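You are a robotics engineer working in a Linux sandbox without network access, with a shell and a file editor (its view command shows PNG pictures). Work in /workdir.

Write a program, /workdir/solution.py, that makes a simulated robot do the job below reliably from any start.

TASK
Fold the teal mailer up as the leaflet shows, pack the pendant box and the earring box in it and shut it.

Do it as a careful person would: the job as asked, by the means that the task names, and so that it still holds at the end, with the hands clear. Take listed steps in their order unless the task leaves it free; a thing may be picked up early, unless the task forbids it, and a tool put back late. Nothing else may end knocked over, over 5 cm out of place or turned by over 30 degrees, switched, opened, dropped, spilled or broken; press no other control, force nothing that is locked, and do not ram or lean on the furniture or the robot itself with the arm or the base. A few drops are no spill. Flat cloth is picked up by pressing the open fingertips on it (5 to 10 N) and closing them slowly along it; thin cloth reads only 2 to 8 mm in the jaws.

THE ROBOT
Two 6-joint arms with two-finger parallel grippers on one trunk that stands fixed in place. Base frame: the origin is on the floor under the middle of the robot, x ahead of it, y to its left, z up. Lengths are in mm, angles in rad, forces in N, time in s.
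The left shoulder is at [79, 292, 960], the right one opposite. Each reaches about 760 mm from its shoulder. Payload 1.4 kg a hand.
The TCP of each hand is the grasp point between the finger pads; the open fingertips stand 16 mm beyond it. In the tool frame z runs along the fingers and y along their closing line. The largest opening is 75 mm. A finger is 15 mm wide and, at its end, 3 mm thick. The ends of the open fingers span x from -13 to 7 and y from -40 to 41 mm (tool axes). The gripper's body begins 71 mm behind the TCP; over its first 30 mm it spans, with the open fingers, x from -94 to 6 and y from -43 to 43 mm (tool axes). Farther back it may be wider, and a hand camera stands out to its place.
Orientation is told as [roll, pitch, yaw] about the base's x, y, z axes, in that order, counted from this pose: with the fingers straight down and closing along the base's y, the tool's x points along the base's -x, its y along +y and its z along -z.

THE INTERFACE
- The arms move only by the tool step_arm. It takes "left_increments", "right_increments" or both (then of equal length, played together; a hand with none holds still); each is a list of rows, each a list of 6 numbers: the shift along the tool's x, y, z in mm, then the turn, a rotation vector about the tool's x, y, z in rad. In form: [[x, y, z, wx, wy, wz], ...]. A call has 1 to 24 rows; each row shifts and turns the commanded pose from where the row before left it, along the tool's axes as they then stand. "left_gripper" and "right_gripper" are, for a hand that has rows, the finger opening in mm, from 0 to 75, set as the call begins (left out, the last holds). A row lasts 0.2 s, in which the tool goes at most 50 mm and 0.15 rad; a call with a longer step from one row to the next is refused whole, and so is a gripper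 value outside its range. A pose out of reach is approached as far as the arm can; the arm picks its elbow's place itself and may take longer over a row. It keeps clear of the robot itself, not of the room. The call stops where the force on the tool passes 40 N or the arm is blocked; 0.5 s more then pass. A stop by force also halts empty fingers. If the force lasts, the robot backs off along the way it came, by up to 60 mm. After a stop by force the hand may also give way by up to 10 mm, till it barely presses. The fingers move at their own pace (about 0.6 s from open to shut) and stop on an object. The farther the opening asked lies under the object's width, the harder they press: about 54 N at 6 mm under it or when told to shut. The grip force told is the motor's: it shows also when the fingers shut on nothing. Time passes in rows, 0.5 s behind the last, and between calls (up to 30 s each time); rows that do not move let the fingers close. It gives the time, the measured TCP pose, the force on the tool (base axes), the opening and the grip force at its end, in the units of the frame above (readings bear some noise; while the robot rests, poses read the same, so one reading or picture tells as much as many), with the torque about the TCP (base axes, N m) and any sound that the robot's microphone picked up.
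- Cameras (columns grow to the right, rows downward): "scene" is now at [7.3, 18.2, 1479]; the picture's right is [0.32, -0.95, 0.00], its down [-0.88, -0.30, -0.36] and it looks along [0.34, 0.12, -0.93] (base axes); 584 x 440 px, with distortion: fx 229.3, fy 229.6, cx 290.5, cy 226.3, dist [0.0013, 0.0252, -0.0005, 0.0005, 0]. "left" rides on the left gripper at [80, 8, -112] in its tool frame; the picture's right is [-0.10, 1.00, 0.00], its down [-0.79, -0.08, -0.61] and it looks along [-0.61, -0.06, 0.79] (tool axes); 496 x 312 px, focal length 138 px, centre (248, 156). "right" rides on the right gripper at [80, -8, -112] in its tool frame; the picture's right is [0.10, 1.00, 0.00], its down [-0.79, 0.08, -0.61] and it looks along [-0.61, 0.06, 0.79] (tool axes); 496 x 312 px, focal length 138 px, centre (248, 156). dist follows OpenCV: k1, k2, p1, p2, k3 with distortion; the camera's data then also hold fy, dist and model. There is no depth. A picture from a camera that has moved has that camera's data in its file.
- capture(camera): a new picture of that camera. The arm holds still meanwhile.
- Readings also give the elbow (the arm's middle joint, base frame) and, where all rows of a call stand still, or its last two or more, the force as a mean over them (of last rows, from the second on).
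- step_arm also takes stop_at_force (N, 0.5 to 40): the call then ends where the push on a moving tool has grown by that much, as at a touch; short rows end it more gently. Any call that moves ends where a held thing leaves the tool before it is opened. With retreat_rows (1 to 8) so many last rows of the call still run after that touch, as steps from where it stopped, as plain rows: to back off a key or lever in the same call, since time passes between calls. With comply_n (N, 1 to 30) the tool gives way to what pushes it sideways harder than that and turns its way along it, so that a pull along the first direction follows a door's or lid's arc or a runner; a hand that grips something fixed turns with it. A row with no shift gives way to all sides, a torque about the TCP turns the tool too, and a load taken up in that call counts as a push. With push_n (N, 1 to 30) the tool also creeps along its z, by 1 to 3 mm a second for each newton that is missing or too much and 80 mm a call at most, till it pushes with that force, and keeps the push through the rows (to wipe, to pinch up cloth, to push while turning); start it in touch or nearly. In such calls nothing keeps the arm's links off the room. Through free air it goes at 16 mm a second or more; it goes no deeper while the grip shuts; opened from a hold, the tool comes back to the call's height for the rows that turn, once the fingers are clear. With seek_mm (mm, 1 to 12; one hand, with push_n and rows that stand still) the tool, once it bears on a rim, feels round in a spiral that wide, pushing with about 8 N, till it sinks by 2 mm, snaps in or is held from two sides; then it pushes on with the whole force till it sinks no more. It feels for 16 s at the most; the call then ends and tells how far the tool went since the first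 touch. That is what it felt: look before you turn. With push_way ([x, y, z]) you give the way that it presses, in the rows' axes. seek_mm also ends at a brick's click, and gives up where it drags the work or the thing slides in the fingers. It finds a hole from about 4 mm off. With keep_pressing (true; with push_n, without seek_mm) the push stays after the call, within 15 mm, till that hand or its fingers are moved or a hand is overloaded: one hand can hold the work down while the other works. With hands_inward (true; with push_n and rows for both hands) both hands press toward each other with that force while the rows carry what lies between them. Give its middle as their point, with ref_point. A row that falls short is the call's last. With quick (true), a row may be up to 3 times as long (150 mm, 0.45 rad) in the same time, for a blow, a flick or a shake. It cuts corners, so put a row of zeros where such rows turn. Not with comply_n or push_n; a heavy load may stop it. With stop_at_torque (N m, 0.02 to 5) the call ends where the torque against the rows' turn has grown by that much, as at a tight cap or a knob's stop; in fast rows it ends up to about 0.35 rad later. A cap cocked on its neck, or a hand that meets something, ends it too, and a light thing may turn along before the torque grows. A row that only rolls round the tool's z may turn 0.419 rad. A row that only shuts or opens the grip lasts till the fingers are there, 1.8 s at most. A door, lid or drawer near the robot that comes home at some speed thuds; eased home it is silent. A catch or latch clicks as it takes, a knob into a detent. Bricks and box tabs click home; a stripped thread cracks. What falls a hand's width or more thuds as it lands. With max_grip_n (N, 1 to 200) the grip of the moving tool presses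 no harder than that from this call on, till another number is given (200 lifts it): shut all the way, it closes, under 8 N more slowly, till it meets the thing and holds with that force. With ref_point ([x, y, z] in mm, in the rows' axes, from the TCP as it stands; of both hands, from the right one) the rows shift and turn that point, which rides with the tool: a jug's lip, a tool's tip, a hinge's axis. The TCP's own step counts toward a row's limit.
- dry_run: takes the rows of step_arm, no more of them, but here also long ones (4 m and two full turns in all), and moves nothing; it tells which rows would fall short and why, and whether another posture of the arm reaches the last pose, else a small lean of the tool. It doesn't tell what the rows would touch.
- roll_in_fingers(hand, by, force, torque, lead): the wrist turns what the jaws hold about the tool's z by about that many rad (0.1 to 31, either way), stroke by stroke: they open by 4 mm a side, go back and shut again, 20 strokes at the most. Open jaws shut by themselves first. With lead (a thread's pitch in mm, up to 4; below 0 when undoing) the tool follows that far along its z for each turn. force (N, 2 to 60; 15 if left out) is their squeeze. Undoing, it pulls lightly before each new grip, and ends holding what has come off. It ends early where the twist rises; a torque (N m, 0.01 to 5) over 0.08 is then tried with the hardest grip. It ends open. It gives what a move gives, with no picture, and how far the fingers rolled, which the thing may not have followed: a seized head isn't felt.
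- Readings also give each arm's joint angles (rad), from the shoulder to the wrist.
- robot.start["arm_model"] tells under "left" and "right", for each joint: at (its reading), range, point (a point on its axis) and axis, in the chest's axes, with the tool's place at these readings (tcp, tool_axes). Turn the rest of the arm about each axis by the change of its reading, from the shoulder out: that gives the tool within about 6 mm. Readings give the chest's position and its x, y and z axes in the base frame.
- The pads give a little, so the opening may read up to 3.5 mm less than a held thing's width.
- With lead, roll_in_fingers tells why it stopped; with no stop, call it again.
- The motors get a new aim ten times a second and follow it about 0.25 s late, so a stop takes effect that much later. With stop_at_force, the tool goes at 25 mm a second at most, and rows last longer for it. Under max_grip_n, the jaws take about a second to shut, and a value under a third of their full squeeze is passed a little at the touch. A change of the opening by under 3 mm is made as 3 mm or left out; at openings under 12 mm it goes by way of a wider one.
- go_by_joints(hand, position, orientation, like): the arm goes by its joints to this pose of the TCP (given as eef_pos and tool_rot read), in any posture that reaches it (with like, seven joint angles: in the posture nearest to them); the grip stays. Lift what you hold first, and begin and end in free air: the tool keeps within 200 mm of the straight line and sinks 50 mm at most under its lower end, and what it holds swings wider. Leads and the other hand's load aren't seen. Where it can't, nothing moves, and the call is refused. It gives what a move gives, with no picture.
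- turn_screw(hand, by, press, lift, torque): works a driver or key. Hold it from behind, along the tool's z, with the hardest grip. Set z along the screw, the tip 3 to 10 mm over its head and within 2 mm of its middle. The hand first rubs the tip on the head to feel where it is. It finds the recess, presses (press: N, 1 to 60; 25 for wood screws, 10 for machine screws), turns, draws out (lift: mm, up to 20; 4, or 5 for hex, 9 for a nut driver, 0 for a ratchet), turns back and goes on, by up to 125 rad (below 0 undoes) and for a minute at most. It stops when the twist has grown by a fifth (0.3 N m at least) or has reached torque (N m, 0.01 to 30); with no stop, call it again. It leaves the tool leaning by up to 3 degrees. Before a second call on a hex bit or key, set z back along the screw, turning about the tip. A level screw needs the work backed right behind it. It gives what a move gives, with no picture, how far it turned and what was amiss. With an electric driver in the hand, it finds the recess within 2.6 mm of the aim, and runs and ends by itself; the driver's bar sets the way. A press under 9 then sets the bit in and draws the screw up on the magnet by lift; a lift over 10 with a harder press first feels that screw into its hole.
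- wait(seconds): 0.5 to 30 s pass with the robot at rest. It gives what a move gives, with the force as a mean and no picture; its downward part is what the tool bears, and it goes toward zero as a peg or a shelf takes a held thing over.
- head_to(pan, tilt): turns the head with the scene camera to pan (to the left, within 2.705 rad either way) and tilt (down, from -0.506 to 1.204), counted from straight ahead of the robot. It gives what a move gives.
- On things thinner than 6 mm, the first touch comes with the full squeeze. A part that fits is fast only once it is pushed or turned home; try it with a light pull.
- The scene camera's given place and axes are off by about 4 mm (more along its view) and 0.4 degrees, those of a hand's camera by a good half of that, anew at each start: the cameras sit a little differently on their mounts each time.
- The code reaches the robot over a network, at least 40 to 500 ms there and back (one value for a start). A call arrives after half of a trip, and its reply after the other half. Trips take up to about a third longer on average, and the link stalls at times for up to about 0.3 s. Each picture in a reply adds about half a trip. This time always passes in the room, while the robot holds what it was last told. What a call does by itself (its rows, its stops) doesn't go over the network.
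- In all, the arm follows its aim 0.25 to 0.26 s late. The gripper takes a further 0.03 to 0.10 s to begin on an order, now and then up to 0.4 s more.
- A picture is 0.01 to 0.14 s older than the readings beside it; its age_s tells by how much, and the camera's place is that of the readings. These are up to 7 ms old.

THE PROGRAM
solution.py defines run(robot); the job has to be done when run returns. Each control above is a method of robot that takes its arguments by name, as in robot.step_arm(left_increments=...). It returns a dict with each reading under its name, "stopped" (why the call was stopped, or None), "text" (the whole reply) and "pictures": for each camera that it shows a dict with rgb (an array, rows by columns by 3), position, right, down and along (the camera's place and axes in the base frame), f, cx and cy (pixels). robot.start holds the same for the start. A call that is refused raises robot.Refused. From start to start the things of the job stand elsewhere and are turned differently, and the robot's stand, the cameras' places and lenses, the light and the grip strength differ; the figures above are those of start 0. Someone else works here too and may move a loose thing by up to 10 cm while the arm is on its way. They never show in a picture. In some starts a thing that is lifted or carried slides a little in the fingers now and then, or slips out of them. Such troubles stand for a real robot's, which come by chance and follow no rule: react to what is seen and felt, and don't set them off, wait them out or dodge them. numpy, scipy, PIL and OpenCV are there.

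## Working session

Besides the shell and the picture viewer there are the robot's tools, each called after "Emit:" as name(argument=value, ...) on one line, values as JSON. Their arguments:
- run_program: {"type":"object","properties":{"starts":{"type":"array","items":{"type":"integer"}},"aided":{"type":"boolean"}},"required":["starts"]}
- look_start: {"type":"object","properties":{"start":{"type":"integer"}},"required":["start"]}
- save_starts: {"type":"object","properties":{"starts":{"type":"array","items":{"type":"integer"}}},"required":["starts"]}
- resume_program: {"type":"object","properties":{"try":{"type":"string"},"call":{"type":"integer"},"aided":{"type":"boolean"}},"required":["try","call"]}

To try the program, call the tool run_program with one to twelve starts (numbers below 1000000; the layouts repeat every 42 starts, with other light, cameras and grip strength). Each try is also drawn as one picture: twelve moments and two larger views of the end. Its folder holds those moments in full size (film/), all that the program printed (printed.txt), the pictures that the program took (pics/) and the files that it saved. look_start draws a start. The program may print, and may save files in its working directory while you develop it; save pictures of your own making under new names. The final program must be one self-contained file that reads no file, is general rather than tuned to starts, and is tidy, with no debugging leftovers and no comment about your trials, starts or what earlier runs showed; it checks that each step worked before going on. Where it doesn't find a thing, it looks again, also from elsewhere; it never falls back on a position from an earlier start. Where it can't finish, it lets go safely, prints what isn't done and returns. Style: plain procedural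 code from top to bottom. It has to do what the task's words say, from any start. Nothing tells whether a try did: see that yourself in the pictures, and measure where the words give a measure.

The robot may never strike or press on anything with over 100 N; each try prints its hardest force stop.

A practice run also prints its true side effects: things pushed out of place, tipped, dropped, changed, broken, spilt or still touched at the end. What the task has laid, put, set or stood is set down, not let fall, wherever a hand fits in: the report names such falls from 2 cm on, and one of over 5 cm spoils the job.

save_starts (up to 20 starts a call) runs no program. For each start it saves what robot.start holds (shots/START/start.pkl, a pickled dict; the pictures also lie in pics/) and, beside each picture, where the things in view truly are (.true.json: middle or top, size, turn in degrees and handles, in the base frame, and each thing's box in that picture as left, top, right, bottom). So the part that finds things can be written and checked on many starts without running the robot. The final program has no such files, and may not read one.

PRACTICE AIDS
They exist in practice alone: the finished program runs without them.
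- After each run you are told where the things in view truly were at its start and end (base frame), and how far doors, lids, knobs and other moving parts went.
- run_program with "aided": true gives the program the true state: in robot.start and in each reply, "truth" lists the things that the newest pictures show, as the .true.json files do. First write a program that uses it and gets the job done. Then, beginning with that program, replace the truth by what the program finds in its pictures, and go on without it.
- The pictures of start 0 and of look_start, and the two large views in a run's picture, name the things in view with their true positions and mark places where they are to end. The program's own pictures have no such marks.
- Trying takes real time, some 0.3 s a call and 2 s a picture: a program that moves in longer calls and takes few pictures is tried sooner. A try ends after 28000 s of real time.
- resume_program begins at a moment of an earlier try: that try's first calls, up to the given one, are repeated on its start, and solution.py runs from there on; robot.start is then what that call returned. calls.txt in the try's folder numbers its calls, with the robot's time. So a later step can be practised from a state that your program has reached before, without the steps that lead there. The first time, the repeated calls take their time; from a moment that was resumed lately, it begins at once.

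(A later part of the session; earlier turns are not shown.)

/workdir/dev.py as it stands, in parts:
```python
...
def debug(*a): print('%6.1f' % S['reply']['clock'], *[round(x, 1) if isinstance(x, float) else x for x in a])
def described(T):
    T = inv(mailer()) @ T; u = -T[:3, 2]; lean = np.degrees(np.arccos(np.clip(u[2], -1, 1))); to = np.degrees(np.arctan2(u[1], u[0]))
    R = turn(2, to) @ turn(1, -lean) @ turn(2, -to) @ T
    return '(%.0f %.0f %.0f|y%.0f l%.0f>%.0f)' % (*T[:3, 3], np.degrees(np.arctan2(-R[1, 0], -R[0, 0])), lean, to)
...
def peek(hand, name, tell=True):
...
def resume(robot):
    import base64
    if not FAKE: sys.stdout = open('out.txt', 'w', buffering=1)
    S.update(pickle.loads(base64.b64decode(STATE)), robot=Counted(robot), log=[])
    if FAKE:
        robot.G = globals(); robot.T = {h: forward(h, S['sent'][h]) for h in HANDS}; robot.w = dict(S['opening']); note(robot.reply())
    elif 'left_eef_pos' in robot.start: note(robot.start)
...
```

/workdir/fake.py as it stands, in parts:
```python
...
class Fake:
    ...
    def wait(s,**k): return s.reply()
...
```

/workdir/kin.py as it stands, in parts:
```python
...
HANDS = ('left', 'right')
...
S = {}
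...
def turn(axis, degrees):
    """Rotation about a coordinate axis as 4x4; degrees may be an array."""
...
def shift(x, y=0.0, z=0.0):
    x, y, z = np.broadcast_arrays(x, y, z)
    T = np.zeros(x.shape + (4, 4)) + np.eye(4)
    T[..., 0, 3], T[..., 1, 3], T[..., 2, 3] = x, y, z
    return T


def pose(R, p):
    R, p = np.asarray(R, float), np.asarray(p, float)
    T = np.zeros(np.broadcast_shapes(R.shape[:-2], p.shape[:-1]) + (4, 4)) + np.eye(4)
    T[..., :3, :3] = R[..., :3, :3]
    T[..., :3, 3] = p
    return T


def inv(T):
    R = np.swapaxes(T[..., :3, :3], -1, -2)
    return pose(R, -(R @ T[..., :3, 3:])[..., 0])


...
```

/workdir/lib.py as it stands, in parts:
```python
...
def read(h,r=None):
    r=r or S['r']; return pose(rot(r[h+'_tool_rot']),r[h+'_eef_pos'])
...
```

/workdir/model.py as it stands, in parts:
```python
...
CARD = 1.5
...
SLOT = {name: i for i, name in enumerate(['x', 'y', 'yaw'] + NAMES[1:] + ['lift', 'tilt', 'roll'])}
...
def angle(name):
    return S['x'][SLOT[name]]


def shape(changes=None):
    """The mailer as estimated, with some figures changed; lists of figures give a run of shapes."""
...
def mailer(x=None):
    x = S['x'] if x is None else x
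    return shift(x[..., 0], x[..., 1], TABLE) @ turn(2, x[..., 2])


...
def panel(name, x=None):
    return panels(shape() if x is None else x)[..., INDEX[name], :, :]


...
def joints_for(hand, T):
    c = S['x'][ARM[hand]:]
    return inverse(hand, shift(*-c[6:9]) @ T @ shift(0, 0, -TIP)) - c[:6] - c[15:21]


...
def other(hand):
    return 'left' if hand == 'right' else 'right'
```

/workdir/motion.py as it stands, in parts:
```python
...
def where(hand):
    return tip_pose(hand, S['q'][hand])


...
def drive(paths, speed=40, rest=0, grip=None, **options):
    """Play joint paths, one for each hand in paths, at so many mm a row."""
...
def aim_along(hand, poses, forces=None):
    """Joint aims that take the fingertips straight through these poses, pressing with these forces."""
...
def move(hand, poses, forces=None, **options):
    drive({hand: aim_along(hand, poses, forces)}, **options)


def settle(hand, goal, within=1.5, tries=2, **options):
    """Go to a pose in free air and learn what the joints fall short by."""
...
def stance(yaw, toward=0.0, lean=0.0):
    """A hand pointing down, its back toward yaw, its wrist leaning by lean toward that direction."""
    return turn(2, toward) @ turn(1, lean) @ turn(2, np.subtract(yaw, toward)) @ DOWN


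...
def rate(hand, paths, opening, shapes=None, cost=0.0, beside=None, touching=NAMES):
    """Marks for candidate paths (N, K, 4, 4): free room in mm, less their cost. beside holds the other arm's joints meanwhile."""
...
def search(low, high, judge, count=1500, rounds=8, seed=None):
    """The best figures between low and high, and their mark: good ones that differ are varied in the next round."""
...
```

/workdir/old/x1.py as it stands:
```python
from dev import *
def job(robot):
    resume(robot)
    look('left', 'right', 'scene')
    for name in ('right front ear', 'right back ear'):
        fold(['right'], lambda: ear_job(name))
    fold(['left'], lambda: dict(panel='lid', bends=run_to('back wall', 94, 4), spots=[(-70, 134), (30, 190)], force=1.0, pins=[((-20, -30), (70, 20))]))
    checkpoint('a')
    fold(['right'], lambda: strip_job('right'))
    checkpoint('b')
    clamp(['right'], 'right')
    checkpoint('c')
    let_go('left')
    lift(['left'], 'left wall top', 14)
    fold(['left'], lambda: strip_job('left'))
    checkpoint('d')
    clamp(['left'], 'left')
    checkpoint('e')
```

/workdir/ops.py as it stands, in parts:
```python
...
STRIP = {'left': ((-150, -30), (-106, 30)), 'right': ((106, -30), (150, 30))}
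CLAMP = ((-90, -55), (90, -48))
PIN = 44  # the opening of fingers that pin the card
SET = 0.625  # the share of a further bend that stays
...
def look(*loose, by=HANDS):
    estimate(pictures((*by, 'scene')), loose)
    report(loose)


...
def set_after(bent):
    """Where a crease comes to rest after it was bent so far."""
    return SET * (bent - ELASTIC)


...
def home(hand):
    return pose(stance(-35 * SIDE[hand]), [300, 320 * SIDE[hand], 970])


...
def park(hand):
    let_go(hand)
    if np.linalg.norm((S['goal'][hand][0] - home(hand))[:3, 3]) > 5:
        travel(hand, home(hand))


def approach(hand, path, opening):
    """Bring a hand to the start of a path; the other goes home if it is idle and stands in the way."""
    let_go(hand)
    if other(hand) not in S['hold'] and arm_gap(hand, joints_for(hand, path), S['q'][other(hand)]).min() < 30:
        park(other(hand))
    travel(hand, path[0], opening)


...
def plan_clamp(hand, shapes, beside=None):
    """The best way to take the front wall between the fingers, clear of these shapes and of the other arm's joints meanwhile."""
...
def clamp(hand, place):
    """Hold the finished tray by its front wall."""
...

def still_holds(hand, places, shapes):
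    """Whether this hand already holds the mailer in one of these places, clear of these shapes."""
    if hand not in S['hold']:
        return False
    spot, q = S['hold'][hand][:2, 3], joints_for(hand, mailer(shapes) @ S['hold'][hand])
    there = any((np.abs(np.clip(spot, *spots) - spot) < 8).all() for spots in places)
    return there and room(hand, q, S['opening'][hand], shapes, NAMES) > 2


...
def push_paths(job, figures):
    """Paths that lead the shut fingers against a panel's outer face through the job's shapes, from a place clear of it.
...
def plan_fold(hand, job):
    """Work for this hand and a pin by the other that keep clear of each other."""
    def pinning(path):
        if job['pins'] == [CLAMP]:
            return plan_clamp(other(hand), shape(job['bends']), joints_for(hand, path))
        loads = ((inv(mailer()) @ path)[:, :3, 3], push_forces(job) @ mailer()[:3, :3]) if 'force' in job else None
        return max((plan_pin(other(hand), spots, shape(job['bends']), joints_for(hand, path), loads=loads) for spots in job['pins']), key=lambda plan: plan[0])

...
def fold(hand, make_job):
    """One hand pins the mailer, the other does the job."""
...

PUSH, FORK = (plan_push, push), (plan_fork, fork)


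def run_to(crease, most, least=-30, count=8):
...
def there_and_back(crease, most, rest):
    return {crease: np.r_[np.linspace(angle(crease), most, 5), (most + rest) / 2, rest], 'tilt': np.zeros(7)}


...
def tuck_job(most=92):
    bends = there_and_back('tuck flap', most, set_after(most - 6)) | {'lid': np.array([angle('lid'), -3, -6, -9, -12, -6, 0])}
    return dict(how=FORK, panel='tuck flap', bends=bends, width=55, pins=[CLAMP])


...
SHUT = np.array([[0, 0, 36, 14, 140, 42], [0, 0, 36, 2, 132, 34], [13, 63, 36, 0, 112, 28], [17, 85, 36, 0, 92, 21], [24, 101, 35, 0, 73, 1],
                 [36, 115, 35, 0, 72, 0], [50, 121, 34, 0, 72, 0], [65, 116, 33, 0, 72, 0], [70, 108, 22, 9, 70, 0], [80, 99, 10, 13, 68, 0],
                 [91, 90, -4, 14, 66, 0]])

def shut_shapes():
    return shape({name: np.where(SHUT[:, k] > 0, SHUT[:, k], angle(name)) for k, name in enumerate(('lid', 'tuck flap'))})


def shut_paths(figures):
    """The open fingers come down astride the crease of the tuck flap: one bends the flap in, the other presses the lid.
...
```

```bash
cd /workdir && cat vision.py dev.py x1.py x2.py
```

```text
from motion import *
from scipy.optimize import least_squares


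# ---------------------------------------------------------------- seeing the mailer

def rim_samples():
    """Points along the panels' borders: panel, place, direction, and whether the card is cut there rather than creased."""
    rows = []
    for i, outline in enumerate(OUTLINE):
        for a, b in zip(outline, np.roll(outline, -1, 0)):
            count = int(np.linalg.norm(b - a) / 6)
            for p in a + (b - a) * (np.arange(count)[:, None] + 0.5) / max(count, 1):
                x, y, _ = flat = apply(FLAT[i], [*p, 0])
                joined = [j for j in range(len(NAMES)) if i == PARENT[j] or j == PARENT[i]]
                creased = any(depth_in(NAMES[j], apply(inv(FLAT[j]), flat)) > -0.2 for j in joined)
                if not (abs(x) < 13 and y < -110 or abs(x) > 220 and abs(y) < 13):
                    rows.append((i, *p, *unit(b - a), not creased))
    rows = np.array(rows)
    return rows[:, 0].astype(int), rows[:, 1:3], rows[:, 3:5], rows[:, 5] > 0


def face_samples():
    grid = np.mgrid[3.5:190:14, -91:92:14].reshape(2, -1).T
    rows = [(i, *p) for i, name in enumerate(NAMES) for p in grid - [94 * (i == 0), 0] if depth_in(name, p) > 3]
    return np.array(rows)[:, 0].astype(int), np.c_[np.array(rows)[:, 1:], np.zeros(len(rows))]


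RIM_PANEL, RIM_PLACE, RIM_WAY, RIM_CUT = rim_samples()
FACE_PANEL, FACE_PLACE = face_samples()


def project(view, camera, points):
    p = apply(inv(camera), points)
    return np.where(p[..., 2:] > 15, p[..., :2] / np.maximum(p[..., 2:], 1) * view['f'] + view['centre'], -999)


def rays(view, camera, pixels):
    xy = (pixels - view['centre']) / view['f']
    return unit(np.concatenate([xy, np.ones_like(xy[..., :1])], -1) @ camera[:3, :3].T)


def sample(image, pixels):
    """The picture's values at these pixels; zero outside it."""
    flat = np.asarray(pixels, np.float32).reshape(-1, 2)
    padded = np.resize(flat, (len(flat) // 1000 + 1, 1000, 2))
    values = cv2.remap(image, padded, None, cv2.INTER_LINEAR)
    return values.reshape((-1,) + image.shape[2:])[:len(flat)].reshape(pixels.shape[:-1] + image.shape[2:])


def camera_of(view, x=None):
    """Where the camera truly stood, by the estimate x."""
    x = S['x'] if x is None else x
    name = view['name']
    seat = x[..., ARM[name] + 9 * (name in HANDS):][..., :6]
    seat = view['seat'] @ pose(Rotation.from_rotvec(np.radians(seat[..., 3:])).as_matrix(), seat[..., :3])
    return calibrated(name, view['q'], x)[..., 5, :, :] @ seat if name in HANDS else seat


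def prepare(name, picture):
    """A picture made ready for measuring: its colours, how teal each pixel is, and where the robot does not hide the room."""
    rgb, f, centre = picture['rgb'], picture['f'], np.array([picture['cx'], picture['cy']])
    if 'dist' in picture:
        given, wanted = (np.array([[f, 0, centre[0]], [0, fy, centre[1]], [0, 0, 1]]) for fy in (picture['fy'], f))
        rgb = cv2.undistort(rgb, given, np.array(picture['dist']), None, wanted)
    colour = cv2.GaussianBlur(rgb.astype(np.float32), (0, 0), 0.6)
    red, green, blue = np.moveaxis(colour, 2, 0)
    teal = np.clip((np.minimum(green, 0.5 * (green + blue)) - red) / (colour.mean(2) + 14) * 3.5 - 0.45, 0, 1)
    told = pose(np.array([picture['right'], picture['down'], picture['along']]).T, picture['position'])
    view = dict(name=name, f=f, centre=centre - 0.5, colour=colour, teal=teal, seat=told)
    if name in HANDS:
        seat = S['seat'].setdefault(name, inv(forward(name, S['q'][name])) @ told)
        S['q'][name] = inverse(name, told @ inv(seat))
        view.update(q=S['q'][name], seat=seat)
    camera = camera_of(view)
    way = rays(view, camera, np.moveaxis(np.mgrid[1.5:rgb.shape[0]:4, 1.5:rgb.shape[1]:4][::-1], 0, 2))
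    hidden = np.zeros(way.shape[:2], bool)
    for hand in HANDS:
        centres, radii, _ = body(hand, S['q'][hand], S['reply'][hand + '_width'])
        far = np.linalg.norm(centres - camera[:3, 3], axis=1)
        seen = far > radii + 40 * (hand == name)
        wide = np.arcsin((radii[seen] + (1.5 if hand == name else 7)) / (far[seen] + 7)) + 2.5 / f
        hidden |= (way @ unit(centres - camera[:3, 3])[seen].T > np.cos(wide)).any(2)
    view['open'] = cv2.resize((~hidden).astype(np.float32), rgb.shape[1::-1])
    view['open'][:3] = view['open'][-3:] = view['open'][:, :3] = view['open'][:, -3:] = 0
    return view


def first_hit(frames, eye, way):
    """For rays (K, n, 3) from the eye into K shapes: which panel each meets first, and how far off (inf for none)."""
    back = inv(frames).astype(np.float32)
    start = apply(back, eye.astype(np.float32)).astype(np.float32)[:, :, None]
    way = way.astype(np.float32)[:, None] @ np.swapaxes(back[..., :3, :3], -1, -2)
    far = -start[..., 2] / (way[..., 2] + 1e-9)
    lines = BORDER.astype(np.float32)
    outside = ((start[..., :2] + far[..., None] * way[..., :2]) @ np.swapaxes(lines[..., :2], 1, 2) + lines[:, None, :, 2]).max(-1)
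    far = np.where((outside < 1.2) & (far > 0), far, np.inf)
    return far.argmin(1), far.min(1)


def rim_in_view(view, camera, frames, chosen):
    """The chosen rim samples of K shapes as the camera sees them: their place on the panel, pixel, outward direction,
    weight (zero where hidden or not to be made out) and whether more card lies beyond them."""
    F, eye = frames[:, RIM_PANEL[chosen]], camera[:3, 3]
    place, way = RIM_PLACE[chosen], RIM_WAY[chosen]
    along = (F[..., :3, :2] @ way[:, :, None])[..., 0]
    side = np.sign(((eye - F[..., :3, 3]) * F[..., :3, 2]).sum(-1))
    normal, outward = F[..., :3, 2] * side[..., None], np.cross(along, F[..., :3, 2])
    points = (F[..., :3, :2] @ place[:, :, None])[..., 0] + F[..., :3, 3] + CARD * normal
    pixel = project(view, camera, points)
    step, aside = project(view, camera, points + along) - pixel, project(view, camera, points + outward) - pixel
    out = unit(step[..., ::-1] * [1, -1])
    across = (aside * out).sum(-1)
    out *= np.sign(across)[..., None]
    far = np.linalg.norm(points - eye, axis=-1)
    within, beyond = (first_hit(frames, eye, rays(view, camera, pixel + reach * out)) for reach in (-2.5, 2 + 2.5 * view['f'] / far[..., None]))
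    seen = (within[0] == RIM_PANEL[chosen]) & (beyond[1] > far - np.where(RIM_CUT[chosen], 3, 14)) & (beyond[0] != RIM_PANEL[chosen]) | (
        (within[0] == RIM_PANEL[chosen]) & np.isinf(beyond[1]))
    inner = np.isfinite(beyond[1])
    alike = np.abs((frames[np.arange(len(frames))[:, None], beyond[0], :3, 2] * normal).sum(-1)) > 0.9
    cut_shows = RIM_CUT[chosen] & ((outward * (eye - points)).sum(-1) / far * 3 * view['f'] / far > 0.9)
    seen &= (~inner | ~alike | cut_shows) & (np.abs(across) > 0.15) & (sample(view['open'], pixel) > 0.9)
    weight = seen * np.minimum(np.linalg.norm(step, axis=-1) * 1.2, 1) * np.where(inner & ~cut_shows, 0.5, 1)
    return np.concatenate([place + 0 * side[..., None], CARD * side[..., None]], -1), pixel, out, weight, inner


def edge_marks(view, pixel, out, inner, reach):
    """How much the picture looks like the card's edge at each half pixel within reach of these pixels."""
    steps = np.arange(-reach - 2, reach + 2.1, 0.5)
    at = pixel[..., None, :] + steps[:, None] * out[..., None, :]
    aside = 1.3 * out[..., None, ::-1] * [1, -1]
    colour, teal = (sample(view[key], at + aside) + sample(view[key], at - aside) for key in ('colour', 'teal'))
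    change = np.linalg.norm(colour[..., 6:-2, :] - colour[..., 2:-6, :], axis=-1)
    change /= change + 0.3 * colour[..., :-8, 1] + 25
    return 1.5 * change * teal[..., :-8] / 2 * (1 - np.minimum(teal[..., 7:-1], teal[..., 8:]) / 2 * np.where(inner, 0.25, 0.9)[..., None])


def fit(views, x, P):
    """The estimate and its covariance after fitting the card's edges in these views; x and P are those before."""
    start, tight, doubt = x, np.linalg.inv(P), P
    everything = np.arange(len(RIM_PANEL))
    for trust in (0.002, 0.01, 0.05, 0.25, 1, 1):
        tried = x + np.vstack([np.zeros(SIZE), 0.02 * np.eye(SIZE)])
        frames = panels(tried)
        rows = []
        for view in views:
            cameras = camera_of(view, tried)
            place, pixel, out, weight, inner = (a[0] for a in rim_in_view(view, cameras[0], frames[:1], everything))
            seen = weight > 0
            F = frames[:, RIM_PANEL[seen]]
            points = (F[..., :3, :3] @ place[seen, :, None])[..., 0] + F[..., :3, 3]
            pixels = project(view, cameras, points)
            J = ((pixels[1:] - pixels[0]) * out[seen]).sum(-1).T / 0.02
            spread = np.sqrt(((J @ doubt) * J).sum(1) + 1.5)
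            reach = int(np.clip(2.5 * spread.max(initial=0), 4, 26))
            steps = np.arange(-reach, reach + 0.1, 0.5)
            marks = edge_marks(view, pixel[seen], out[seen], inner[seen], reach)
            best = (marks * np.exp(-0.2 * (steps / spread[:, None]) ** 2)).argmax(1)
            near = np.maximum(marks - 0.75 * marks[np.arange(len(best)), best, None], 0) * (np.abs(steps - steps[best, None]) < 1.6)
            found = np.clip((marks[np.arange(len(best)), best] - 0.15) / 0.25, 0, 1)
            noise = 0.5 + 0.6 * view['f'] / np.linalg.norm(points[0] - cameras[0, :3, 3], axis=1)
            rows.append(np.c_[J, near @ steps / (near.sum(1) + 1e-9), weight[seen], found, noise, RIM_PANEL[seen]])
        rows = np.vstack(rows)
        J, (miss, weight, found, noise, owner) = rows[:, :SIZE], rows[:, SIZE:].T
        left = miss * 0
        for _ in range(5):
            agree = found / (1 + (left / (1.2 * noise * trust ** -0.25)) ** 2) ** 2
            weighted = J.T * (trust * weight * agree / (2.5 * noise) ** 2)
            doubt = np.linalg.inv(tight + weighted @ J)
            step = doubt @ (weighted @ miss - tight @ (x - start))
            left = miss - J @ step
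        x = x + step
    owner = owner.astype(int)
    return x, doubt, np.bincount(owner, weight, len(NAMES)), np.bincount(owner, weight * found * (np.abs(left) < 1.6 * noise), len(NAMES))


# The estimate's doubt at the start, what is added to it from look to look, and the outline of an open finger.
ARM_DOUBT = [1, 1.5, 1.5, 4, 2, 3, 12, 10, 6, 1.6, 1.6, 3, 0.25, 0.25, 0.25, *[0] * 6]
DOUBT = np.array([15, 15, 4, *[0.3] * 19, *ARM_DOUBT, *ARM_DOUBT, 3, 3, 5, 0.4, 0.4, 0.4])
ARM_WANDER = [*[0.03] * 6, *[0.1] * 3, *[0] * 6, 0.15, 0.25, 0.3, 0.45, 0.35, 0.35]
WANDER = np.array([2.5, 2.5, 1.0, *[1.5] * 16, 0.1, 0.2, 0.2, *ARM_WANDER, *ARM_WANDER, *[0] * 6])
PLAY = [ARM[hand] + k for hand in HANDS for k in range(15, 21)]
FINGER_LINES = np.array([[(-36.5, 38.1, -26), (-9.8, 37.5, 9.7)], [(6, 40.5, 11.1), (6, 44.8, -12.9)], [(6, 44.8, -12.9), (6, 58.9, -46.3)]])


def pictures(names=('left', 'right', 'scene')):
    return [prepare(name, S['robot'].capture(camera=name)['pictures'][name]) for name in names]


def seat_camera(view):
    """Take a hand camera's true seat from the outline of the open fingers."""
    part = ARM[view['name']] + np.arange(9, 15)
    lines = np.vstack([FINGER_LINES, FINGER_LINES[:, ::-1] * [1, -1, 1]])
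    points = np.concatenate(np.linspace(lines[:, 0], lines[:, 1], 8)[1:-1])
    ahead = points + np.tile(unit(lines[:, 1] - lines[:, 0]), (6, 1))

    def seen(seat, points):
        return project(view, view['seat'] @ twist(np.r_[seat[:3], np.radians(seat[3:])]), points)

    seat = np.zeros(6)
    for reach in (6, 4, 3):
        pixel = seen(seat, points)
        out = unit((seen(seat, ahead) - pixel)[:, ::-1] * [1, -1])
        steps = np.arange(-reach - 1, reach + 1.1, 0.25)
        light = sample(view['colour'], pixel[:, None] + steps[:, None] * out[:, None]).mean(-1)
        rise, steps = light[:, 8:] - light[:, :-8], steps[4:-4]
        near = np.maximum(rise - 0.6 * rise.max(1, keepdims=True), 0) * (np.abs(steps - steps[rise.argmax(1), None]) < 1.6)
        edge = pixel + (near @ steps / (near.sum(1) + 1e-9))[:, None] * out
        weight = np.clip((rise.max(1) - 15) / 25, 0, 1)
        found = least_squares(lambda s: np.r_[((seen(s, points) - edge) * out).sum(1) * weight / 0.6, s / DOUBT[part]], seat, loss='soft_l1')
        seat = found.x
    return part, seat, np.linalg.inv(found.jac.T @ found.jac), weight.sum()


def family(name):
    """A panel and all that hang on it."""
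    return [name] + [n for child in NAMES if BLANK[child][0] == name for n in family(child)]


def varied(x, names, figures):
    shapes = np.tile(x[:22], (len(figures), 1))
    shapes[:, [SLOT[name] for name in names]] = figures
    return shapes


def locate(views, x, reach):
    """The mailer's place, within reach (mm, mm, degrees) of x, at which its panels cover the most teal."""
    def judge(figures):
        F = panels(x)[FACE_PANEL[::3]]
        points = apply(mailer(figures) @ inv(mailer(x)), (F[:, :3, :3] @ FACE_PLACE[::3, :, None])[..., 0] + F[:, :3, 3])
        return sum(sample(cover, project(view, camera_of(view, x), points)).mean(1) for view, cover in zip(views, covers))

    covers = [cv2.GaussianBlur((view['teal'] - 0.6) * view['open'] * (2 if view['name'] == 'scene' else 1), (0, 0), 2) for view in views]
    return np.r_[search(x[:3] - reach, x[:3] + reach, judge, int(500 + np.prod(reach) / 1000), 9)[0], x[3:]]


def scan(views, x, names):
    """The angles of these creases at which the card's edges best match those in the pictures."""
    chosen = np.flatnonzero(np.isin(RIM_PANEL, [INDEX[n] for name in names for n in family(name)]))
    chosen = chosen[::len(chosen) // 70 + 1]
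    before = x[[SLOT[name] for name in names]]

    def judge(figures):
        frames = panels(varied(x, names, figures))
        marks = -0.02 * np.abs(figures - before).sum(1) - np.maximum(TABLE - 4 - card_points(frames)[..., 2].min(1), 0)
        for view in views:
            _, pixel, out, weight, inner = rim_in_view(view, camera_of(view, x), frames, chosen)
            marks += (weight * (np.minimum(edge_marks(view, pixel, out, inner, 1.5).max(-1), 0.55) - 0.25)).sum(1)
        return marks

    best = search([-8] * len(names), [150] * len(names), judge, 90 * len(names) ** 2, 2 * len(names), before)[0]
    return np.r_[varied(x, names, best[None])[0], x[22:]]


def estimate(views, loose):
    """Bring the estimate up to date. The loose creases have been worked on and may stand anywhere."""
    def merit(result):
        return (result[3] - 0.4 * result[2]).sum()

    def widened(names, by):
        return P + np.diag(np.isin(np.arange(SIZE), [SLOT[name] for name in names]) * by ** 2)

    x, P = S['x'].copy(), S['P'].copy()
    x[PLAY] = P[PLAY] = P[:, PLAY] = 0
    P += np.diag(WANDER ** 2)
    P = widened(loose, 8)
    best = fit(views, x, P)
    if best[3].sum() < 0.6 * best[2].sum():
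        P = widened(['x', 'y', 'yaw', 'tilt'], 5)
        best = max(best, fit(views, x, P), fit(views, locate(views, x, np.array([50, 50, 20])), P), key=merit)
    for name in NAMES[1:]:
        if 'top' not in name and (name in loose or best[3][INDEX[name]] < 0.45 * best[2][INDEX[name]] - 1.5):
            names = [name, name.replace('outer', 'inner')][:1 + ('outer' in name)]
            found = scan(views, best[0], names)
            if np.abs(found - best[0]).max() > 4:
                P = widened(names, 8)
                best = max(best, fit(views, np.r_[found[:22], x[22:]], P), key=merit)
    S['x'], S['P'], S['seen'], S['matched'] = best
from ops import *
import sys, pickle, os, time
np.set_printoptions(precision=1, suppress=True, linewidth=200)
FAKE = os.environ.get('FAKE')
def debug(*a): print('%6.1f' % S['reply']['clock'], *[round(x, 1) if isinstance(x, float) else x for x in a])
def described(T):
    T = inv(mailer()) @ T; u = -T[:3, 2]; lean = np.degrees(np.arccos(np.clip(u[2], -1, 1))); to = np.degrees(np.arctan2(u[1], u[0]))
    R = turn(2, to) @ turn(1, -lean) @ turn(2, -to) @ T
    return '(%.0f %.0f %.0f|y%.0f l%.0f>%.0f)' % (*T[:3, 3], np.degrees(np.arctan2(-R[1, 0], -R[0, 0])), lean, to)
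def short(n): return ''.join(w[0] for w in n.split())
def changes():
    "what has truly changed since it was last told"
    out = []
    for n in NAMES[1:]:
        t = S['true'].get('teal mailer ' + n)
        if t and abs(t['now'] - S['told'].get(n, 0)) >= 1.5: S['told'][n] = t['now']; out.append('%s %.0f' % (short(n), t['now']))
    m = S['true'].get('teal mailer')
    if m:
        p = np.array([*m['centre'], m['yaw'], m['tilt']])
        if np.abs(p - S['told'].get('at', 0)).max() >= 2: S['told']['at'] = p; out.append('at %d,%d,%d,%d t%d' % tuple(p))
    return ' '.join(out)
def report(loose):
    if FAKE or not S['true']: return
    bad = ['%s %.0f(%.0f)' % (short(n), angle(n), S['fresh']['teal mailer ' + n]['now']) for n in NAMES[1:] if 'teal mailer ' + n in S['fresh'] and abs(angle(n) - S['fresh']['teal mailer ' + n]['now']) > 4]
    m = S['true'].get('teal mailer'); c = changes()
    d = S['x'][:3] - [*m['centre'][:2], m['yaw']] if m else S['x'][:3] * 0
    moved = np.abs(d - S.get('offset', 99)).max() > 2.5
    if moved: S['offset'] = d
    if bad or c or moved or S['matched'].sum() < .65 * S['seen'].sum(): debug('  look %d/%d' % (S['matched'].sum(), S['seen'].sum()), c, 'off %s' % d if moved else '', 'WRONG ' + ' '.join(bad) if bad else '')
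    S['log'].append(dict(tag='estimate', loose=loose, x=S['x'].copy(), P=S['P'].copy()))
    for n in NAMES[1:] if S.get('cheat') else ():
        t = S['fresh'].get('teal mailer ' + n)
        if t and abs(angle(n) - t['now']) > 6: S['x'][SLOT[n]] = t['now']
    S['fresh'] = {}
def true_things():
    T = S['true']
    for n, key in (('order board', 'board'), ('mailer leaflet', 'leaflet'), ('pendant box', 'pendant'), ('earring box', 'earring')):
        if n in T: S['things'][key] = shift(*T[n]['centre']) @ turn(2, T[n]['yaw']), np.array(T[n]['size']) / 2
    if 'mailer leaflet' in T:
        t = T['mailer leaflet']
        S['things']['leaflet'] = shift(*t['centre']) @ turn(2, t['yaw']) @ turn(0, 54) @ shift(0, 0, -58), np.array([210, 164, 60.])
    if 'order board' not in T and 'pendant box' in T and 'earring box' in T and 'board' not in S['things']:
        a, b = np.array(T['pendant box']['centre']), np.array(T['earring box']['centre'])
        S['things']['board'] = shift(*(a + b)[:2] / 2, 746) @ turn(2, np.degrees(np.arctan2(*(a - b)[1::-1]))), np.array([100, 60, 6.])
def peek(hand, name, tell=True):
    if FAKE: S['true'].setdefault('teal mailer ' + name, {'now': 0})
    if FAKE or not S['true']: return
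    S['fresh'] = {}; S['robot'].capture(camera=hand)
    if 'teal mailer ' + name not in S['fresh']: S['robot'].capture(camera='scene')
    if 'teal mailer ' + name not in S['fresh']: S['robot'].capture(camera=other(hand))
    c = tell and changes()
    if c: print('         peek', c)
    S['fresh'] = {}
class Counted:
    def __init__(s, r): s.r = r
    def __getattr__(s, k):
        v = getattr(s.r, k)
        if k in ('start', 'Refused'): return v
        def call(**a):
            S['calls'] += 1
            r = v(**a)
            if FAKE: return r
            with open('texts.txt', 'a') as f: print('##', S['calls'], k, {n: len(x) if 'increm' in n else x for n, x in a.items()}, '\n' + r['text'], file=f)
            for l in r['text'].split('\n'):
                if any(w in l.lower() for w in ('click', 'sound', 'thud')): debug('SOUND', l)
            if k == 'capture':
                new = {t['name']: t for t in r.get('truth') or []}; S['true'].update(new); S['fresh'].update(new)
                S['log'].append(dict(tag='pic', cam=a['camera'], pic=r['pictures'][a['camera']], truth=r.get('truth'), q=dict(S['q']), x=S['x'].copy(), seat=dict(S['seat']), r={k: v for k, v in S['reply'].items() if k != 'pictures'}))
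            return r
        return call
if FAKE:
    def look(*loose, by=None): pass
    def survey():
        m = S['true']['teal mailer']; S['x'][:3] = *m['centre'][:2], m['yaw']
def begin(robot):
    if not FAKE: sys.stdout = open('out.txt', 'w', buffering=1)
    S.update(robot=Counted(robot), calls=0, x=np.r_[380, 70, -45, np.zeros(SIZE - 3)], P=np.diag(DOUBT ** 2), things={}, hold={}, lost=set(), seat={}, edge=np.array([.707, .707, 270 * .707]), log=[], told={}, fresh={})
    S['true'] = {t['name']: t for t in robot.start.get('truth') or []}
    note(robot.start)
    S['aim'] = dict(S['q']); S['sent'] = dict(S['q']); S['trail'] = {h: np.zeros(6) for h in HANDS}; S['bias'] = {h: np.zeros(6) for h in HANDS}; S['goal'] = {h: (where(h), np.zeros(6)) for h in HANDS}
    S['opening'] = {h: float(round(S['reply'][h + '_width'])) for h in HANDS}
    true_things()
def checkpoint(name=''):
    "the state, to be embedded for resume_program"
    state = {k: v for k, v in S.items() if k not in ('robot', 'log')}
    state['reply'] = {k: v for k, v in S['reply'].items() if k not in ('pictures', 'truth')}
    if not FAKE: pickle.dump(state, open('state_%d.pkl' % S['calls'], 'wb'))
    debug('==', S['calls'], name)
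def marked(f):
    def g(*a, **k):
        checkpoint(f.__name__ + ' ' + ' '.join(x for x in a if isinstance(x, str)))
        return f(*a, **k)
    return g
fold, lift, slide, shut = map(marked, (fold, lift, slide, shut))
def resume(robot):
    import base64
    if not FAKE: sys.stdout = open('out.txt', 'w', buffering=1)
    S.update(pickle.loads(base64.b64decode(STATE)), robot=Counted(robot), log=[])
    if FAKE:
        robot.G = globals(); robot.T = {h: forward(h, S['sent'][h]) for h in HANDS}; robot.w = dict(S['opening']); note(robot.reply())
    elif 'left_eef_pos' in robot.start: note(robot.start)
def run(robot):
    t = time.time()
    try: job(robot)
    except Exception:
        import traceback; traceback.print_exc(file=sys.stdout)
    checkpoint()
    debug('END real %d cpu %d' % (time.time() - t, time.process_time()))
    if not FAKE: pickle.dump(S['log'], open('log.pkl', 'wb'))
from dev import *
def place(target):
    tried = target + RANDOM.normal(0, 1, (400, 3)) * [25, 40, 6]
    tried[0] = target
    free = card_room(shape({'x': tried[:, 0], 'y': tried[:, 1], 'yaw': tried[:, 2]}))
    return tried[np.argmax(np.minimum(free, 20) - 0.2 * np.linalg.norm((tried - target) * [2, 1, 5], axis=1))]
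def keep(target):
    target = place(np.array(target))
    for _ in range(2):
        if np.linalg.norm((S['x'][:3] - target) * [1, .5, 3]) > 22: slide(target)
def until(name, least, hands, make_job, tries=3):
    for _ in range(tries):
        if angle(name) >= least: return
        keep((400, 45, -71))
        fold(hands, make_job)
def job(robot):
    begin(robot); S['cheat'] = True
    survey()
    for n in ('right inner wall', 'left inner wall', 'left lid wing', 'front wall'):
        keep((395, 45, -69)); lift(n, 13)
    until('front wall', 82, ['right'], front_job)
    until('back wall', 35, ['left'], scoop_job, 2)
    until('back wall', 82, ['left'], back_job, 2)
    for n in ('left back ear', 'left front ear', 'right back ear', 'right front ear'): until(n, 78, n.split()[:1], lambda: ear_job(n), 2)
    until('left outer wall', 40, ['left'], lambda: side_job('left'), 2)
    for n in ('back wall', 'front wall'): fold(['left'], lambda: upright_job(n))
    bite('left')
from dev import *
def job(robot):
    resume(robot); S['cheat'] = True
    for n in ('right', 'left'): fold(n, lambda: wing_job(n))
    fold('left', tuck_job)
    shut()
    for h in HANDS: park(h)
    look()
```

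```bash
cd /workdir && cat runs/076_start57/out.txt | tail -60 | cut -c1-220; cat tmp/p2.py; cat embed.py fake.py mk.sh
```

```text
 887.4 == 611 fold right
 887.4 plan right right lid wing work 7 pin 9
 895.5   look 110/133   WRONG rwt 85(80)
 902.5 clamp left (-34 -46 47|y-0 l43>-177) [-2.3, 0.2, -0.1] 2.7 34.9
 911.4   look 89/116 at 427,47,744,-75 t2 off [-9.5 -0.6 -0.5] WRONG rwt 85(81)
 911.4 push right (117 65 112|y79 l75>-9) (100 19 111|y88 l74>-7) (50 42 115|y57 l76>-37)
 919.2    got (119 63 109|y78 l75>-9)(100 14 111|y86 l74>-7)(52 38 106|y56 l74>-38) [0.6, -2.0, -2.5]
         peek l -5 rlw 148 at 424,48,742,-74 t0
 925.2   look 182/227 l -1 riw 98 rlw 82 at 427,48,743,-75 t1  WRONG rwt 86(81)
 925.2 == 637 fold left
 925.2 plan left left lid wing work 13 pin 6
 945.0   look 119/137 at 426,47,741,-75 t0 off [-5.8  3.  -0.5] WRONG rwt 86(81)
 952.0 clamp right (7 -48 46|y-180 l45>-2) [0.3, -1.0, 1.7] 2.7 35.0
 960.2   look 93/103 at 430,48,742,-76 t1  WRONG rbe 49(90) rwt 86(81)
 960.2 push left (-116 64 113|y81 l73>168) (-100 21 113|y94 l68>170) (-52 44 116|y127 l76>-144)
 969.5    got (-114 65 117|y81 l75>168)(-100 19 113|y95 l69>170)(-52 48 108|y129 l75>-143) [-1.7, 0.7, 0.2]
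         peek l -5 llw 165 at 429,46,742,-77 t0
 975.8   look 135/155 l -2 llw 92 at 432,46,742,-77 t0  WRONG rwt 86(81)
 975.8 == 664 fold left
 975.8 plan left tuck flap work 0, same pin
 975.8 plan left tuck flap work 1 pin 8
 989.3   look 106/125   WRONG rwt 86(81)
 994.5 clamp right (36 -50 44|y180 l45>-1) [1.6, 1.0, 3.6] 2.7 34.5
1001.1   look 31/42 at 435,46,742,-77 t0 off [-8.5  2.5 -0.2] WRONG rwt 86(81)
1001.1 fork left [-0.8 41.7 41.8 31.8 50.4] (-50 60 196|y-179 l42>176) (-50 31 187|y162 l58>-142)
1014.9    got (-47 49 166|y146 l83>-131) (-50 42 168|y145 l82>-132) [-1.4, 0.8, -0.3] 2.4 39.7
         peek l 4 tf 74 rwt 83 riw 96 at 446,45,743,-79 t2
1020.5   look 137/173 fw 90 bw 90 l 0 tf 36 at 437,48,744,-77 t2  
1020.5 == 689 shut 
1039.0   look 114/136 at 436,47,741,-77 t0  
1039.0 shut left 13.2 [ -0.9 -19.4   0.1  -0.3  13.1]
1042.8 shutting [0 0] 55.2 (1 59 207|y-2 l24>-146) (0 61 204|y-2 l24>-146) [3.7, -1.5, 1.4]
1045.3 shutting [13 63] 61.2 (0 24 189|y-4 l29>-133) (0 21 185|y-4 l29>-134) [2.5, -0.7, 4.4]
         peek l 13 tf 58
1046.9 shutting [17 85] 61.2 (-0 14 168|y-3 l27>-137) (0 14 165|y-3 l27>-138) [-0.7, 1.1, 5.3]
         peek l 18 tf 76
1049.9 shutting [ 24 101] 43.2 (1 4 141|y1 l20>166) (0 2 136|y1 l20>165) [-3.1, 2.4, 1.6]
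         peek l 24 tf 89 rlw 84 at 439,47,741,-77 t0
1052.4 shutting [ 36 115] 37.5 (0 -15 122|y-1 l18>-136) (0 -9 120|y-2 l19>-134) [0.9, -1.8, 3.2]
         peek l 43 tf 86 rlw 88 at 445,48,741,-78 t0
1054.8 shutting [ 50 121] 33.0 (2 -23 103|y-2 l30>-103) (-0 -18 104|y-2 l31>-102) [-0.9, 0.4, 4.0]
         peek l 60 tf 71 at 456,50,741,-77 t0
1056.7 shutting [ 65 116] 36.0 (4 -30 84|y-0 l40>-90) (-0 -27 85|y0 l41>-90) [-1.4, 2.3, 3.5]
         peek l 71 tf 65 at 459,50,741,-77 t0
1059.5 shutting [ 70 108] 42.3 (6 -32 87|y0 l19>-93) (-0 -34 83|y0 l19>-90) [-1.7, 3.0, 1.5]
         peek tf 49 at 463,51,742,-75 t0
1061.4 shutting [80 99] 46.2 (7 -36 78|y0 l8>-95) (-0 -39 74|y0 l8>-89) [-3.7, 2.6, 1.2]
         peek l 79
1063.0 shutting [91 90] 49.2 (8 -36 69|y0 l1>159) (-0 -40 65|y-0 l1>84) [-3.7, 2.1, 4.3]
         peek l 86 tf 44
1064.8   look 97/131 l 67 at 457,53,741,-75 t0  WRONG rlw 81(89)
1070.8   look 62/97 l 50 at 454,63,741,-76 t0 off [-16.8   3.8  -1.4] WRONG l 67(50) tf 39(44)
1070.8 == 727 
1070.8 END real 318 cpu 40
import sys; sys.path.insert(0,'/workdir')
from off import *
fresh(15,things=False)
def show(h,job,label='',op=0):
    m,holder,f=plan_fold(h,job); sh=shape(job['bends']); 
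    pp=pin_paths(holder[None],shape()[None])[0,1]
    m2,f,path=job.get('how',PUSH)[0](h,job,joints_for(other(h),pp),f)
    print(label,h,'%.0f %.0f'%(m,m2),f,described(path[0]),described(path[len(path)//2]),described(path[-1]),why(h,path,sh,op),'\n   pin',described(pp),why(other(h),np.array([pp]*len(sh)),sh,PIN),'gap %.0f'%arm_gap(h,joints_for(h,path),joints_for(other(h),pp)).min(),flush=True)
def box():
    for n in NAMES[1:]: S['x'][SLOT[n]]=90
    put(l=0,tf=0,llw=0,rlw=0)
"embed.py RUN name -> state.py"
import sys,base64,glob,pickle
r=glob.glob('/workdir/runs/%s*'%sys.argv[1].zfill(3))[0]
b=open('%s/state_%s.pkl'%(r,sys.argv[2]),'rb').read()
open('/workdir/state.py','w').write('STATE = %r\n'%base64.b64encode(b))
print(r.split('/')[-1],'call',pickle.loads(b)['calls'])
"ideal dummy robot: runs solution.py offline"
import sys,runpy,os,json,time
import util
from kin import *
class Fake:
    class Refused(Exception): pass
    def __init__(s,n):
        s.start=util.start(n);s.start['truth']=list(util.truth(n).values())
        s.T={h:reading(s.start,h) for h in HANDS};s.n=0;s.t=0;s.w={h:75 for h in HANDS}
    def reply(s):
        r=dict(stopped=None,text='heard: click',clock=s.t)
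        for h in HANDS:
            T=s.T[h]
            G=s.G['S']
            if np.any(G['goal'][h][1]) if 'goal' in G else False: T=forward(h,s.G['joints_for'](h,G['goal'][h][0]))
            elif 'aim' in G: T=forward(h,G['aim'][h])
            r[h+'_eef_pos']=T[:3,3]*1;r[h+'_tool_rot']=Rotation.from_matrix((T@DOWN)[:3,:3]).as_euler('xyz');r[h+'_force']=[0,0,0];r[h+'_width']=max(2.6,s.w[h]);r[h+'_grasp_force']=0;r[h+'_ft_torque']=[0,0,0]
        return r
    def step_arm(s,**k):
        s.n+=1;s.t+=.7
        for i in range(max(len(k.get(h+'_increments',[])) for h in HANDS)):
            s.t+=.2
            for h in HANDS:
                if h+'_increments' in k:
                    r=k[h+'_increments'][i];s.T[h]=s.T[h]@twist(r);s.w[h]=k.get(h+'_gripper',s.w[h])
                    assert np.linalg.norm(r[:3])<50 and np.linalg.norm(r[3:])<.15,r
        return s.reply()
    def go_by_joints(s,**k): return s.reply()
    def wait(s,**k): return s.reply()
    def capture(s,camera): return dict(pictures=s.start['pictures'],truth=s.start['truth'])
f=Fake(int(sys.argv[1]));os.chdir('/workdir/tmp');os.environ['FAKE']='1'
f.G={};exec(compile(open('/workdir/solution.py').read(),'solution.py','exec'),f.G);t=time.time();f.G['run'](f);print('calls',f.n,'cpu',round(time.time()-t))
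#!/bin/bash
# usage: mk.sh files...   (concatenated into solution.py, local imports dropped)
cd /workdir; cat "$@" | grep -v '^from \(kin\|model\|motion\|ops\|dev\|vision\|steps\) import' > solution.py; python3 -m py_compile solution.py
```

```bash
cd /workdir
python3 - <<'E'
s=open('ops.py').read()
s=s.replace("""CLAMP = ((-90, -55), (90, -48))
""","""CLAMP, PROP = ((-90, -55), (90, -48)), ((-90, 52), (90, 70))
""")
s=s.replace('''def still_holds(''','''def plan_prop(hand, shapes, beside=None):
    """The best way to set the shut fingers behind the back wall, clear of these shapes and of the other arm's joints meanwhile."""
    job = dict(panel='back wall', bends={'tilt': np.zeros(2)})
    shapes = np.vstack([shape(), shapes])
    beside = None if beside is None else np.vstack([beside[:1], beside])

    def contacts(figures):
        return push_paths(job, np.c_[figures[:, :3], np.zeros((len(figures), 7)), figures[:, 3:]])

    def judge(figures):
        paths, flank = contacts(figures)
        cost = 0.6 * np.maximum(flank.max(1) - 2, 0) + 0.1 * np.abs(figures[:, 3])
        return rate(hand, paths[:, np.minimum(np.arange(len(shapes)), 1)], 0, shapes, cost, beside, ['back wall'])

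    figures, mark = search([-180, -180, 0, -55, 75], [180, 180, 80, 55, 98], judge, 1500, 8)
    return mark, inv(mailer()) @ contacts(figures[None])[0][0, 1]


def prop(hand, place):
    """Keep the tray from sliding backward."""
    approach(hand, np.array([mailer() @ shift(0, 14) @ place, mailer() @ place]), 0)
    look(by=[hand])
    settle(hand, mailer() @ shift(0, 8) @ place)
    move(hand, mailer() @ shift(0, -2) @ place, speed=5)
    S['hold'][hand] = place
    debug('prop', hand, described(where(hand)))


def still_holds(''')
s=s.replace("""        if job['pins'] == [CLAMP]:
            return plan_clamp(other(hand), shape(job['bends']), joints_for(hand, path))
""","""        if job['pins'][0] in HOLDS:
            return HOLDS[job['pins'][0]][0](other(hand), shape(job['bends']), joints_for(hand, path))
""")
s=s.replace("""        if job['pins'] == [CLAMP]:
            clamp(helper, place)
""","""        if job['pins'][0] in HOLDS:
            HOLDS[job['pins'][0]][1](helper, place)
""")
s=s.replace("""PUSH, FORK = (plan_push, push), (plan_fork, fork)
""","""PUSH, FORK = (plan_push, push), (plan_fork, fork)
HOLDS = {CLAMP: (plan_clamp, clamp), PROP: (plan_prop, prop)}
""")
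a=s.index('def shut_shapes'); b=s.index('def survey')
s=s[:a]+'''def shut_paths(job, figures):
    """The open fingers come down astride the crease of the tuck flap: one bends the flap in, the other presses the lid.
    Also gives the openings."""
    way, pitch, late, x, roll = figures.T[:, :, None]
    early = np.clip((7 - np.arange(len(SHUT))) / 3, 0, 1)
    front, rear = ((inv(mailer()) @ panel(name, shape(job['bends'])) @ shift(SHUT[:, k], 0, -CARD - SHUT[:, k + 1]))[:, :3, 3]
                   for k, name in ((2, 'tuck flap'), (4, 'lid')))
    opening = np.linalg.norm(rear - front, axis=1)
    roll = np.degrees(np.arcsin((rear - front)[:, 2] / opening)) + roll * (np.arange(len(SHUT)) < 4)
    R = turn(0, roll) @ turn(1, late + (pitch - late) * early) @ stance(90 + 90 * np.sign(way))
    middle = front + R[..., :3, 1] * -np.sign(way)[..., None] * opening[:, None] / 2 + x[..., None] * [1, 0, 0]
    middle[..., 2] += 6 * np.abs(R[..., 2, 0])
    return mailer() @ pose(R, middle), opening


def plan_shut(hand, job, beside=None, seed=None):
    shapes = shape(job['bends'])

    def judge(figures):
        (paths, opening), cost = shut_paths(job, figures), 0.05 * np.abs(figures[:, 1:] - [0, 0, 0, 4]).sum(1)
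        return np.min([rate(hand, paths[:, part], opening[part[0]], shapes[part], cost, beside, ['lid', 'tuck flap', 'front wall'])
                       for part in ([0, 1, 2, 3], [4, 5, 6, 7], [8, 9, 10])], 0)

    figures, mark = search([-1, -50, -50, -30, 0], [1, 50, 50, 30, 20], judge, 300, 6, seed)
    return mark, figures, shut_paths(job, figures[None])[0][0]


def shut(hand, make_job, figures):
    """Lead the tuck flap in behind the front wall and press the lid home."""
    approach(hand, shut_paths(make_job(), figures[None])[0][0], 62)
    look(by=[hand])
    job = make_job()
    (path,), openings = shut_paths(job, figures[None])
    debug('shut', hand, figures)
    settle(hand, path[0])
    along = -panel('lid', shape(job['bends']))[:, :3, 0]
    for T, row, opening, way, bend, press in zip(path[1:], SHUT[1:], openings[1:], along[1:], [0, 1.5, 2.5, 2.7, 2.7, 2.7, 2.2, 0, 0, 0], [0, 0, 0, 0, 1, 1, 1, 3, 4, 7]):
        force = bend * way - [0, 0, press]
        drive({hand: aim_along(hand, T, force), other(hand): aim_along(other(hand), S['goal'][other(hand)][0], force * [-0.7, -0.7, 0])}, speed=6, grip={hand: opening})
        debug('shutting', row[:2], S['reply'][hand + '_width'], described(where(hand)), described(T), S['reply'][hand + '_force'], described(where(other(hand))))
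        peek(hand, 'tuck flap')
    move(hand, shift(0, 0, 30) @ path[-1], speed=8)
    S['x'][[SLOT['lid'], SLOT['tuck flap']]] = 90
    look('lid')


def shut_job():
    bends = {name: np.r_[np.maximum(SHUT[:7, k], angle(name)), SHUT[7:, k]] for k, name in enumerate(('lid', 'tuck flap'))}
    return dict(how=(plan_shut, shut), panel='tuck flap', bends=bends, pins=[PROP])


'''+s[b:]
s=s.replace("""    bends = there_and_back('tuck flap', most, set_after(most - 6)) | {'lid': np.array([angle('lid'), -3, -6, -9, -12, -6, 0])}
    return dict(how=FORK, panel='tuck flap', bends=bends, width=55, pins=[CLAMP])""","""    return dict(how=FORK, panel='tuck flap', bends=there_and_back('tuck flap', most, set_after(most - 6)), width=55, pins=[CLAMP])""")
s=s.replace("speed=6, grip={hand: opening})","speed=6, **{hand + '_gripper': float(opening)})\n        S['opening'][hand] = opening")
open('ops.py','w').write(s)
s=open('dev.py').read()
s=s.replace("fold, lift, slide, shut = map(marked, (fold, lift, slide, shut))","fold, lift, slide = map(marked, (fold, lift, slide))")
open('dev.py','w').write(s)
E
cat > x2.py <<'E'
from dev import *
def job(robot):
    resume(robot); S['cheat'] = True
    for h in HANDS: debug(h, plan_fold(h, shut_job())[0])
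    fold('left', shut_job)
    for h in HANDS: park(h)
    look()
    robot.wait(seconds=10); look()
E
python3 embed.py 076_start57 689 && ./mk.sh kin.py model.py motion.py vision.py ops.py dev.py state.py x2.py && python3 fake.py 15 | cut -c1-200
```

```text
076_start57 call 689
   0.0 plan left tuck flap work 13 pin -15
   0.0 left -14.7
   0.0 plan right tuck flap work 12 pin 12
   0.0 right 12.0
   0.0 == 689 fold left
   0.0 plan left tuck flap work 13 pin -13
  12.2 prop right (28 56 28|y94 l79>1)
  21.0 shut left [ -0.4 -17.7  -0.2  -0.   11.9]
  23.0 shutting [0 0] 56.0 (0 54 203|y-2 l24>-140) (0 54 203|y-2 l24>-140) [0, 0, 0] (28 56 28|y94 l79>1)
  25.1 shutting [13 63] 61.1 (0 19 183|y-3 l27>-131) (0 19 183|y-3 l27>-131) [0, 0, 0] (28 56 28|y94 l79>1)
  26.6 shutting [17 85] 59.5 (0 12 164|y-3 l25>-135) (0 12 164|y-3 l25>-135) [0, 0, 0] (28 56 28|y94 l79>1)
  29.3 shutting [ 24 101] 42.9 (0 -0 135|y1 l18>166) (0 -0 135|y1 l18>166) [0, 0, 0] (28 56 28|y94 l79>1)
  31.8 shutting [ 36 115] 36.7 (0 -10 120|y-2 l19>-130) (0 -10 120|y-2 l19>-130) [0, 0, 0] (28 56 28|y94 l79>1)
  34.1 shutting [ 50 121] 33.4 (0 -19 103|y-2 l32>-102) (0 -19 103|y-2 l32>-102) [0, 0, 0] (28 56 28|y94 l79>1)
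  36.0 shutting [ 65 116] 35.0 (0 -28 83|y-0 l42>-90) (0 -28 83|y-0 l42>-90) [0, 0, 0] (28 56 28|y94 l79>1)
  38.9 shutting [ 70 108] 41.6 (0 -35 82|y-0 l19>-91) (0 -35 82|y-0 l19>-91) [0, 0, 0] (28 56 28|y94 l79>1)
  40.6 shutting [80 99] 46.4 (0 -40 73|y-0 l8>-92) (0 -40 73|y-0 l8>-92) [0, 0, 0] (28 56 28|y94 l79>1)
  42.1 shutting [91 90] 49.2 (0 -41 64|y0 l1>112) (0 -41 64|y0 l1>112) [0, 0, 0] (28 56 28|y94 l79>1)
  54.4 == 713 
  54.4 END real 26 cpu 26
calls 24 cpu 26
```

```bash
cd /workdir && cat > x2.py <<'E'
from dev import *
def job(robot):
    resume(robot); S['cheat'] = True
    fold('right', shut_job)
    for h in HANDS: park(h)
    look()
    robot.wait(seconds=10); look()
E
./mk.sh kin.py model.py motion.py vision.py ops.py dev.py state.py x2.py && python3 fake.py 15 | cut -c1-200 | head -5
```

```text
   0.0 == 689 fold right
   0.0 plan right tuck flap work 12 pin 12
   8.7 prop left (-3 56 37|y70 l71>163)
  15.1 shut right [ 0.8 37.1  4.   0.5 10.3]
  17.1 shutting [0 0] 56.0 (1 54 204|y-175 l39>-18) (1 54 204|y-175 l39>-18) [0, 0, 0] (-3 56 37|y70 l71>163)
```

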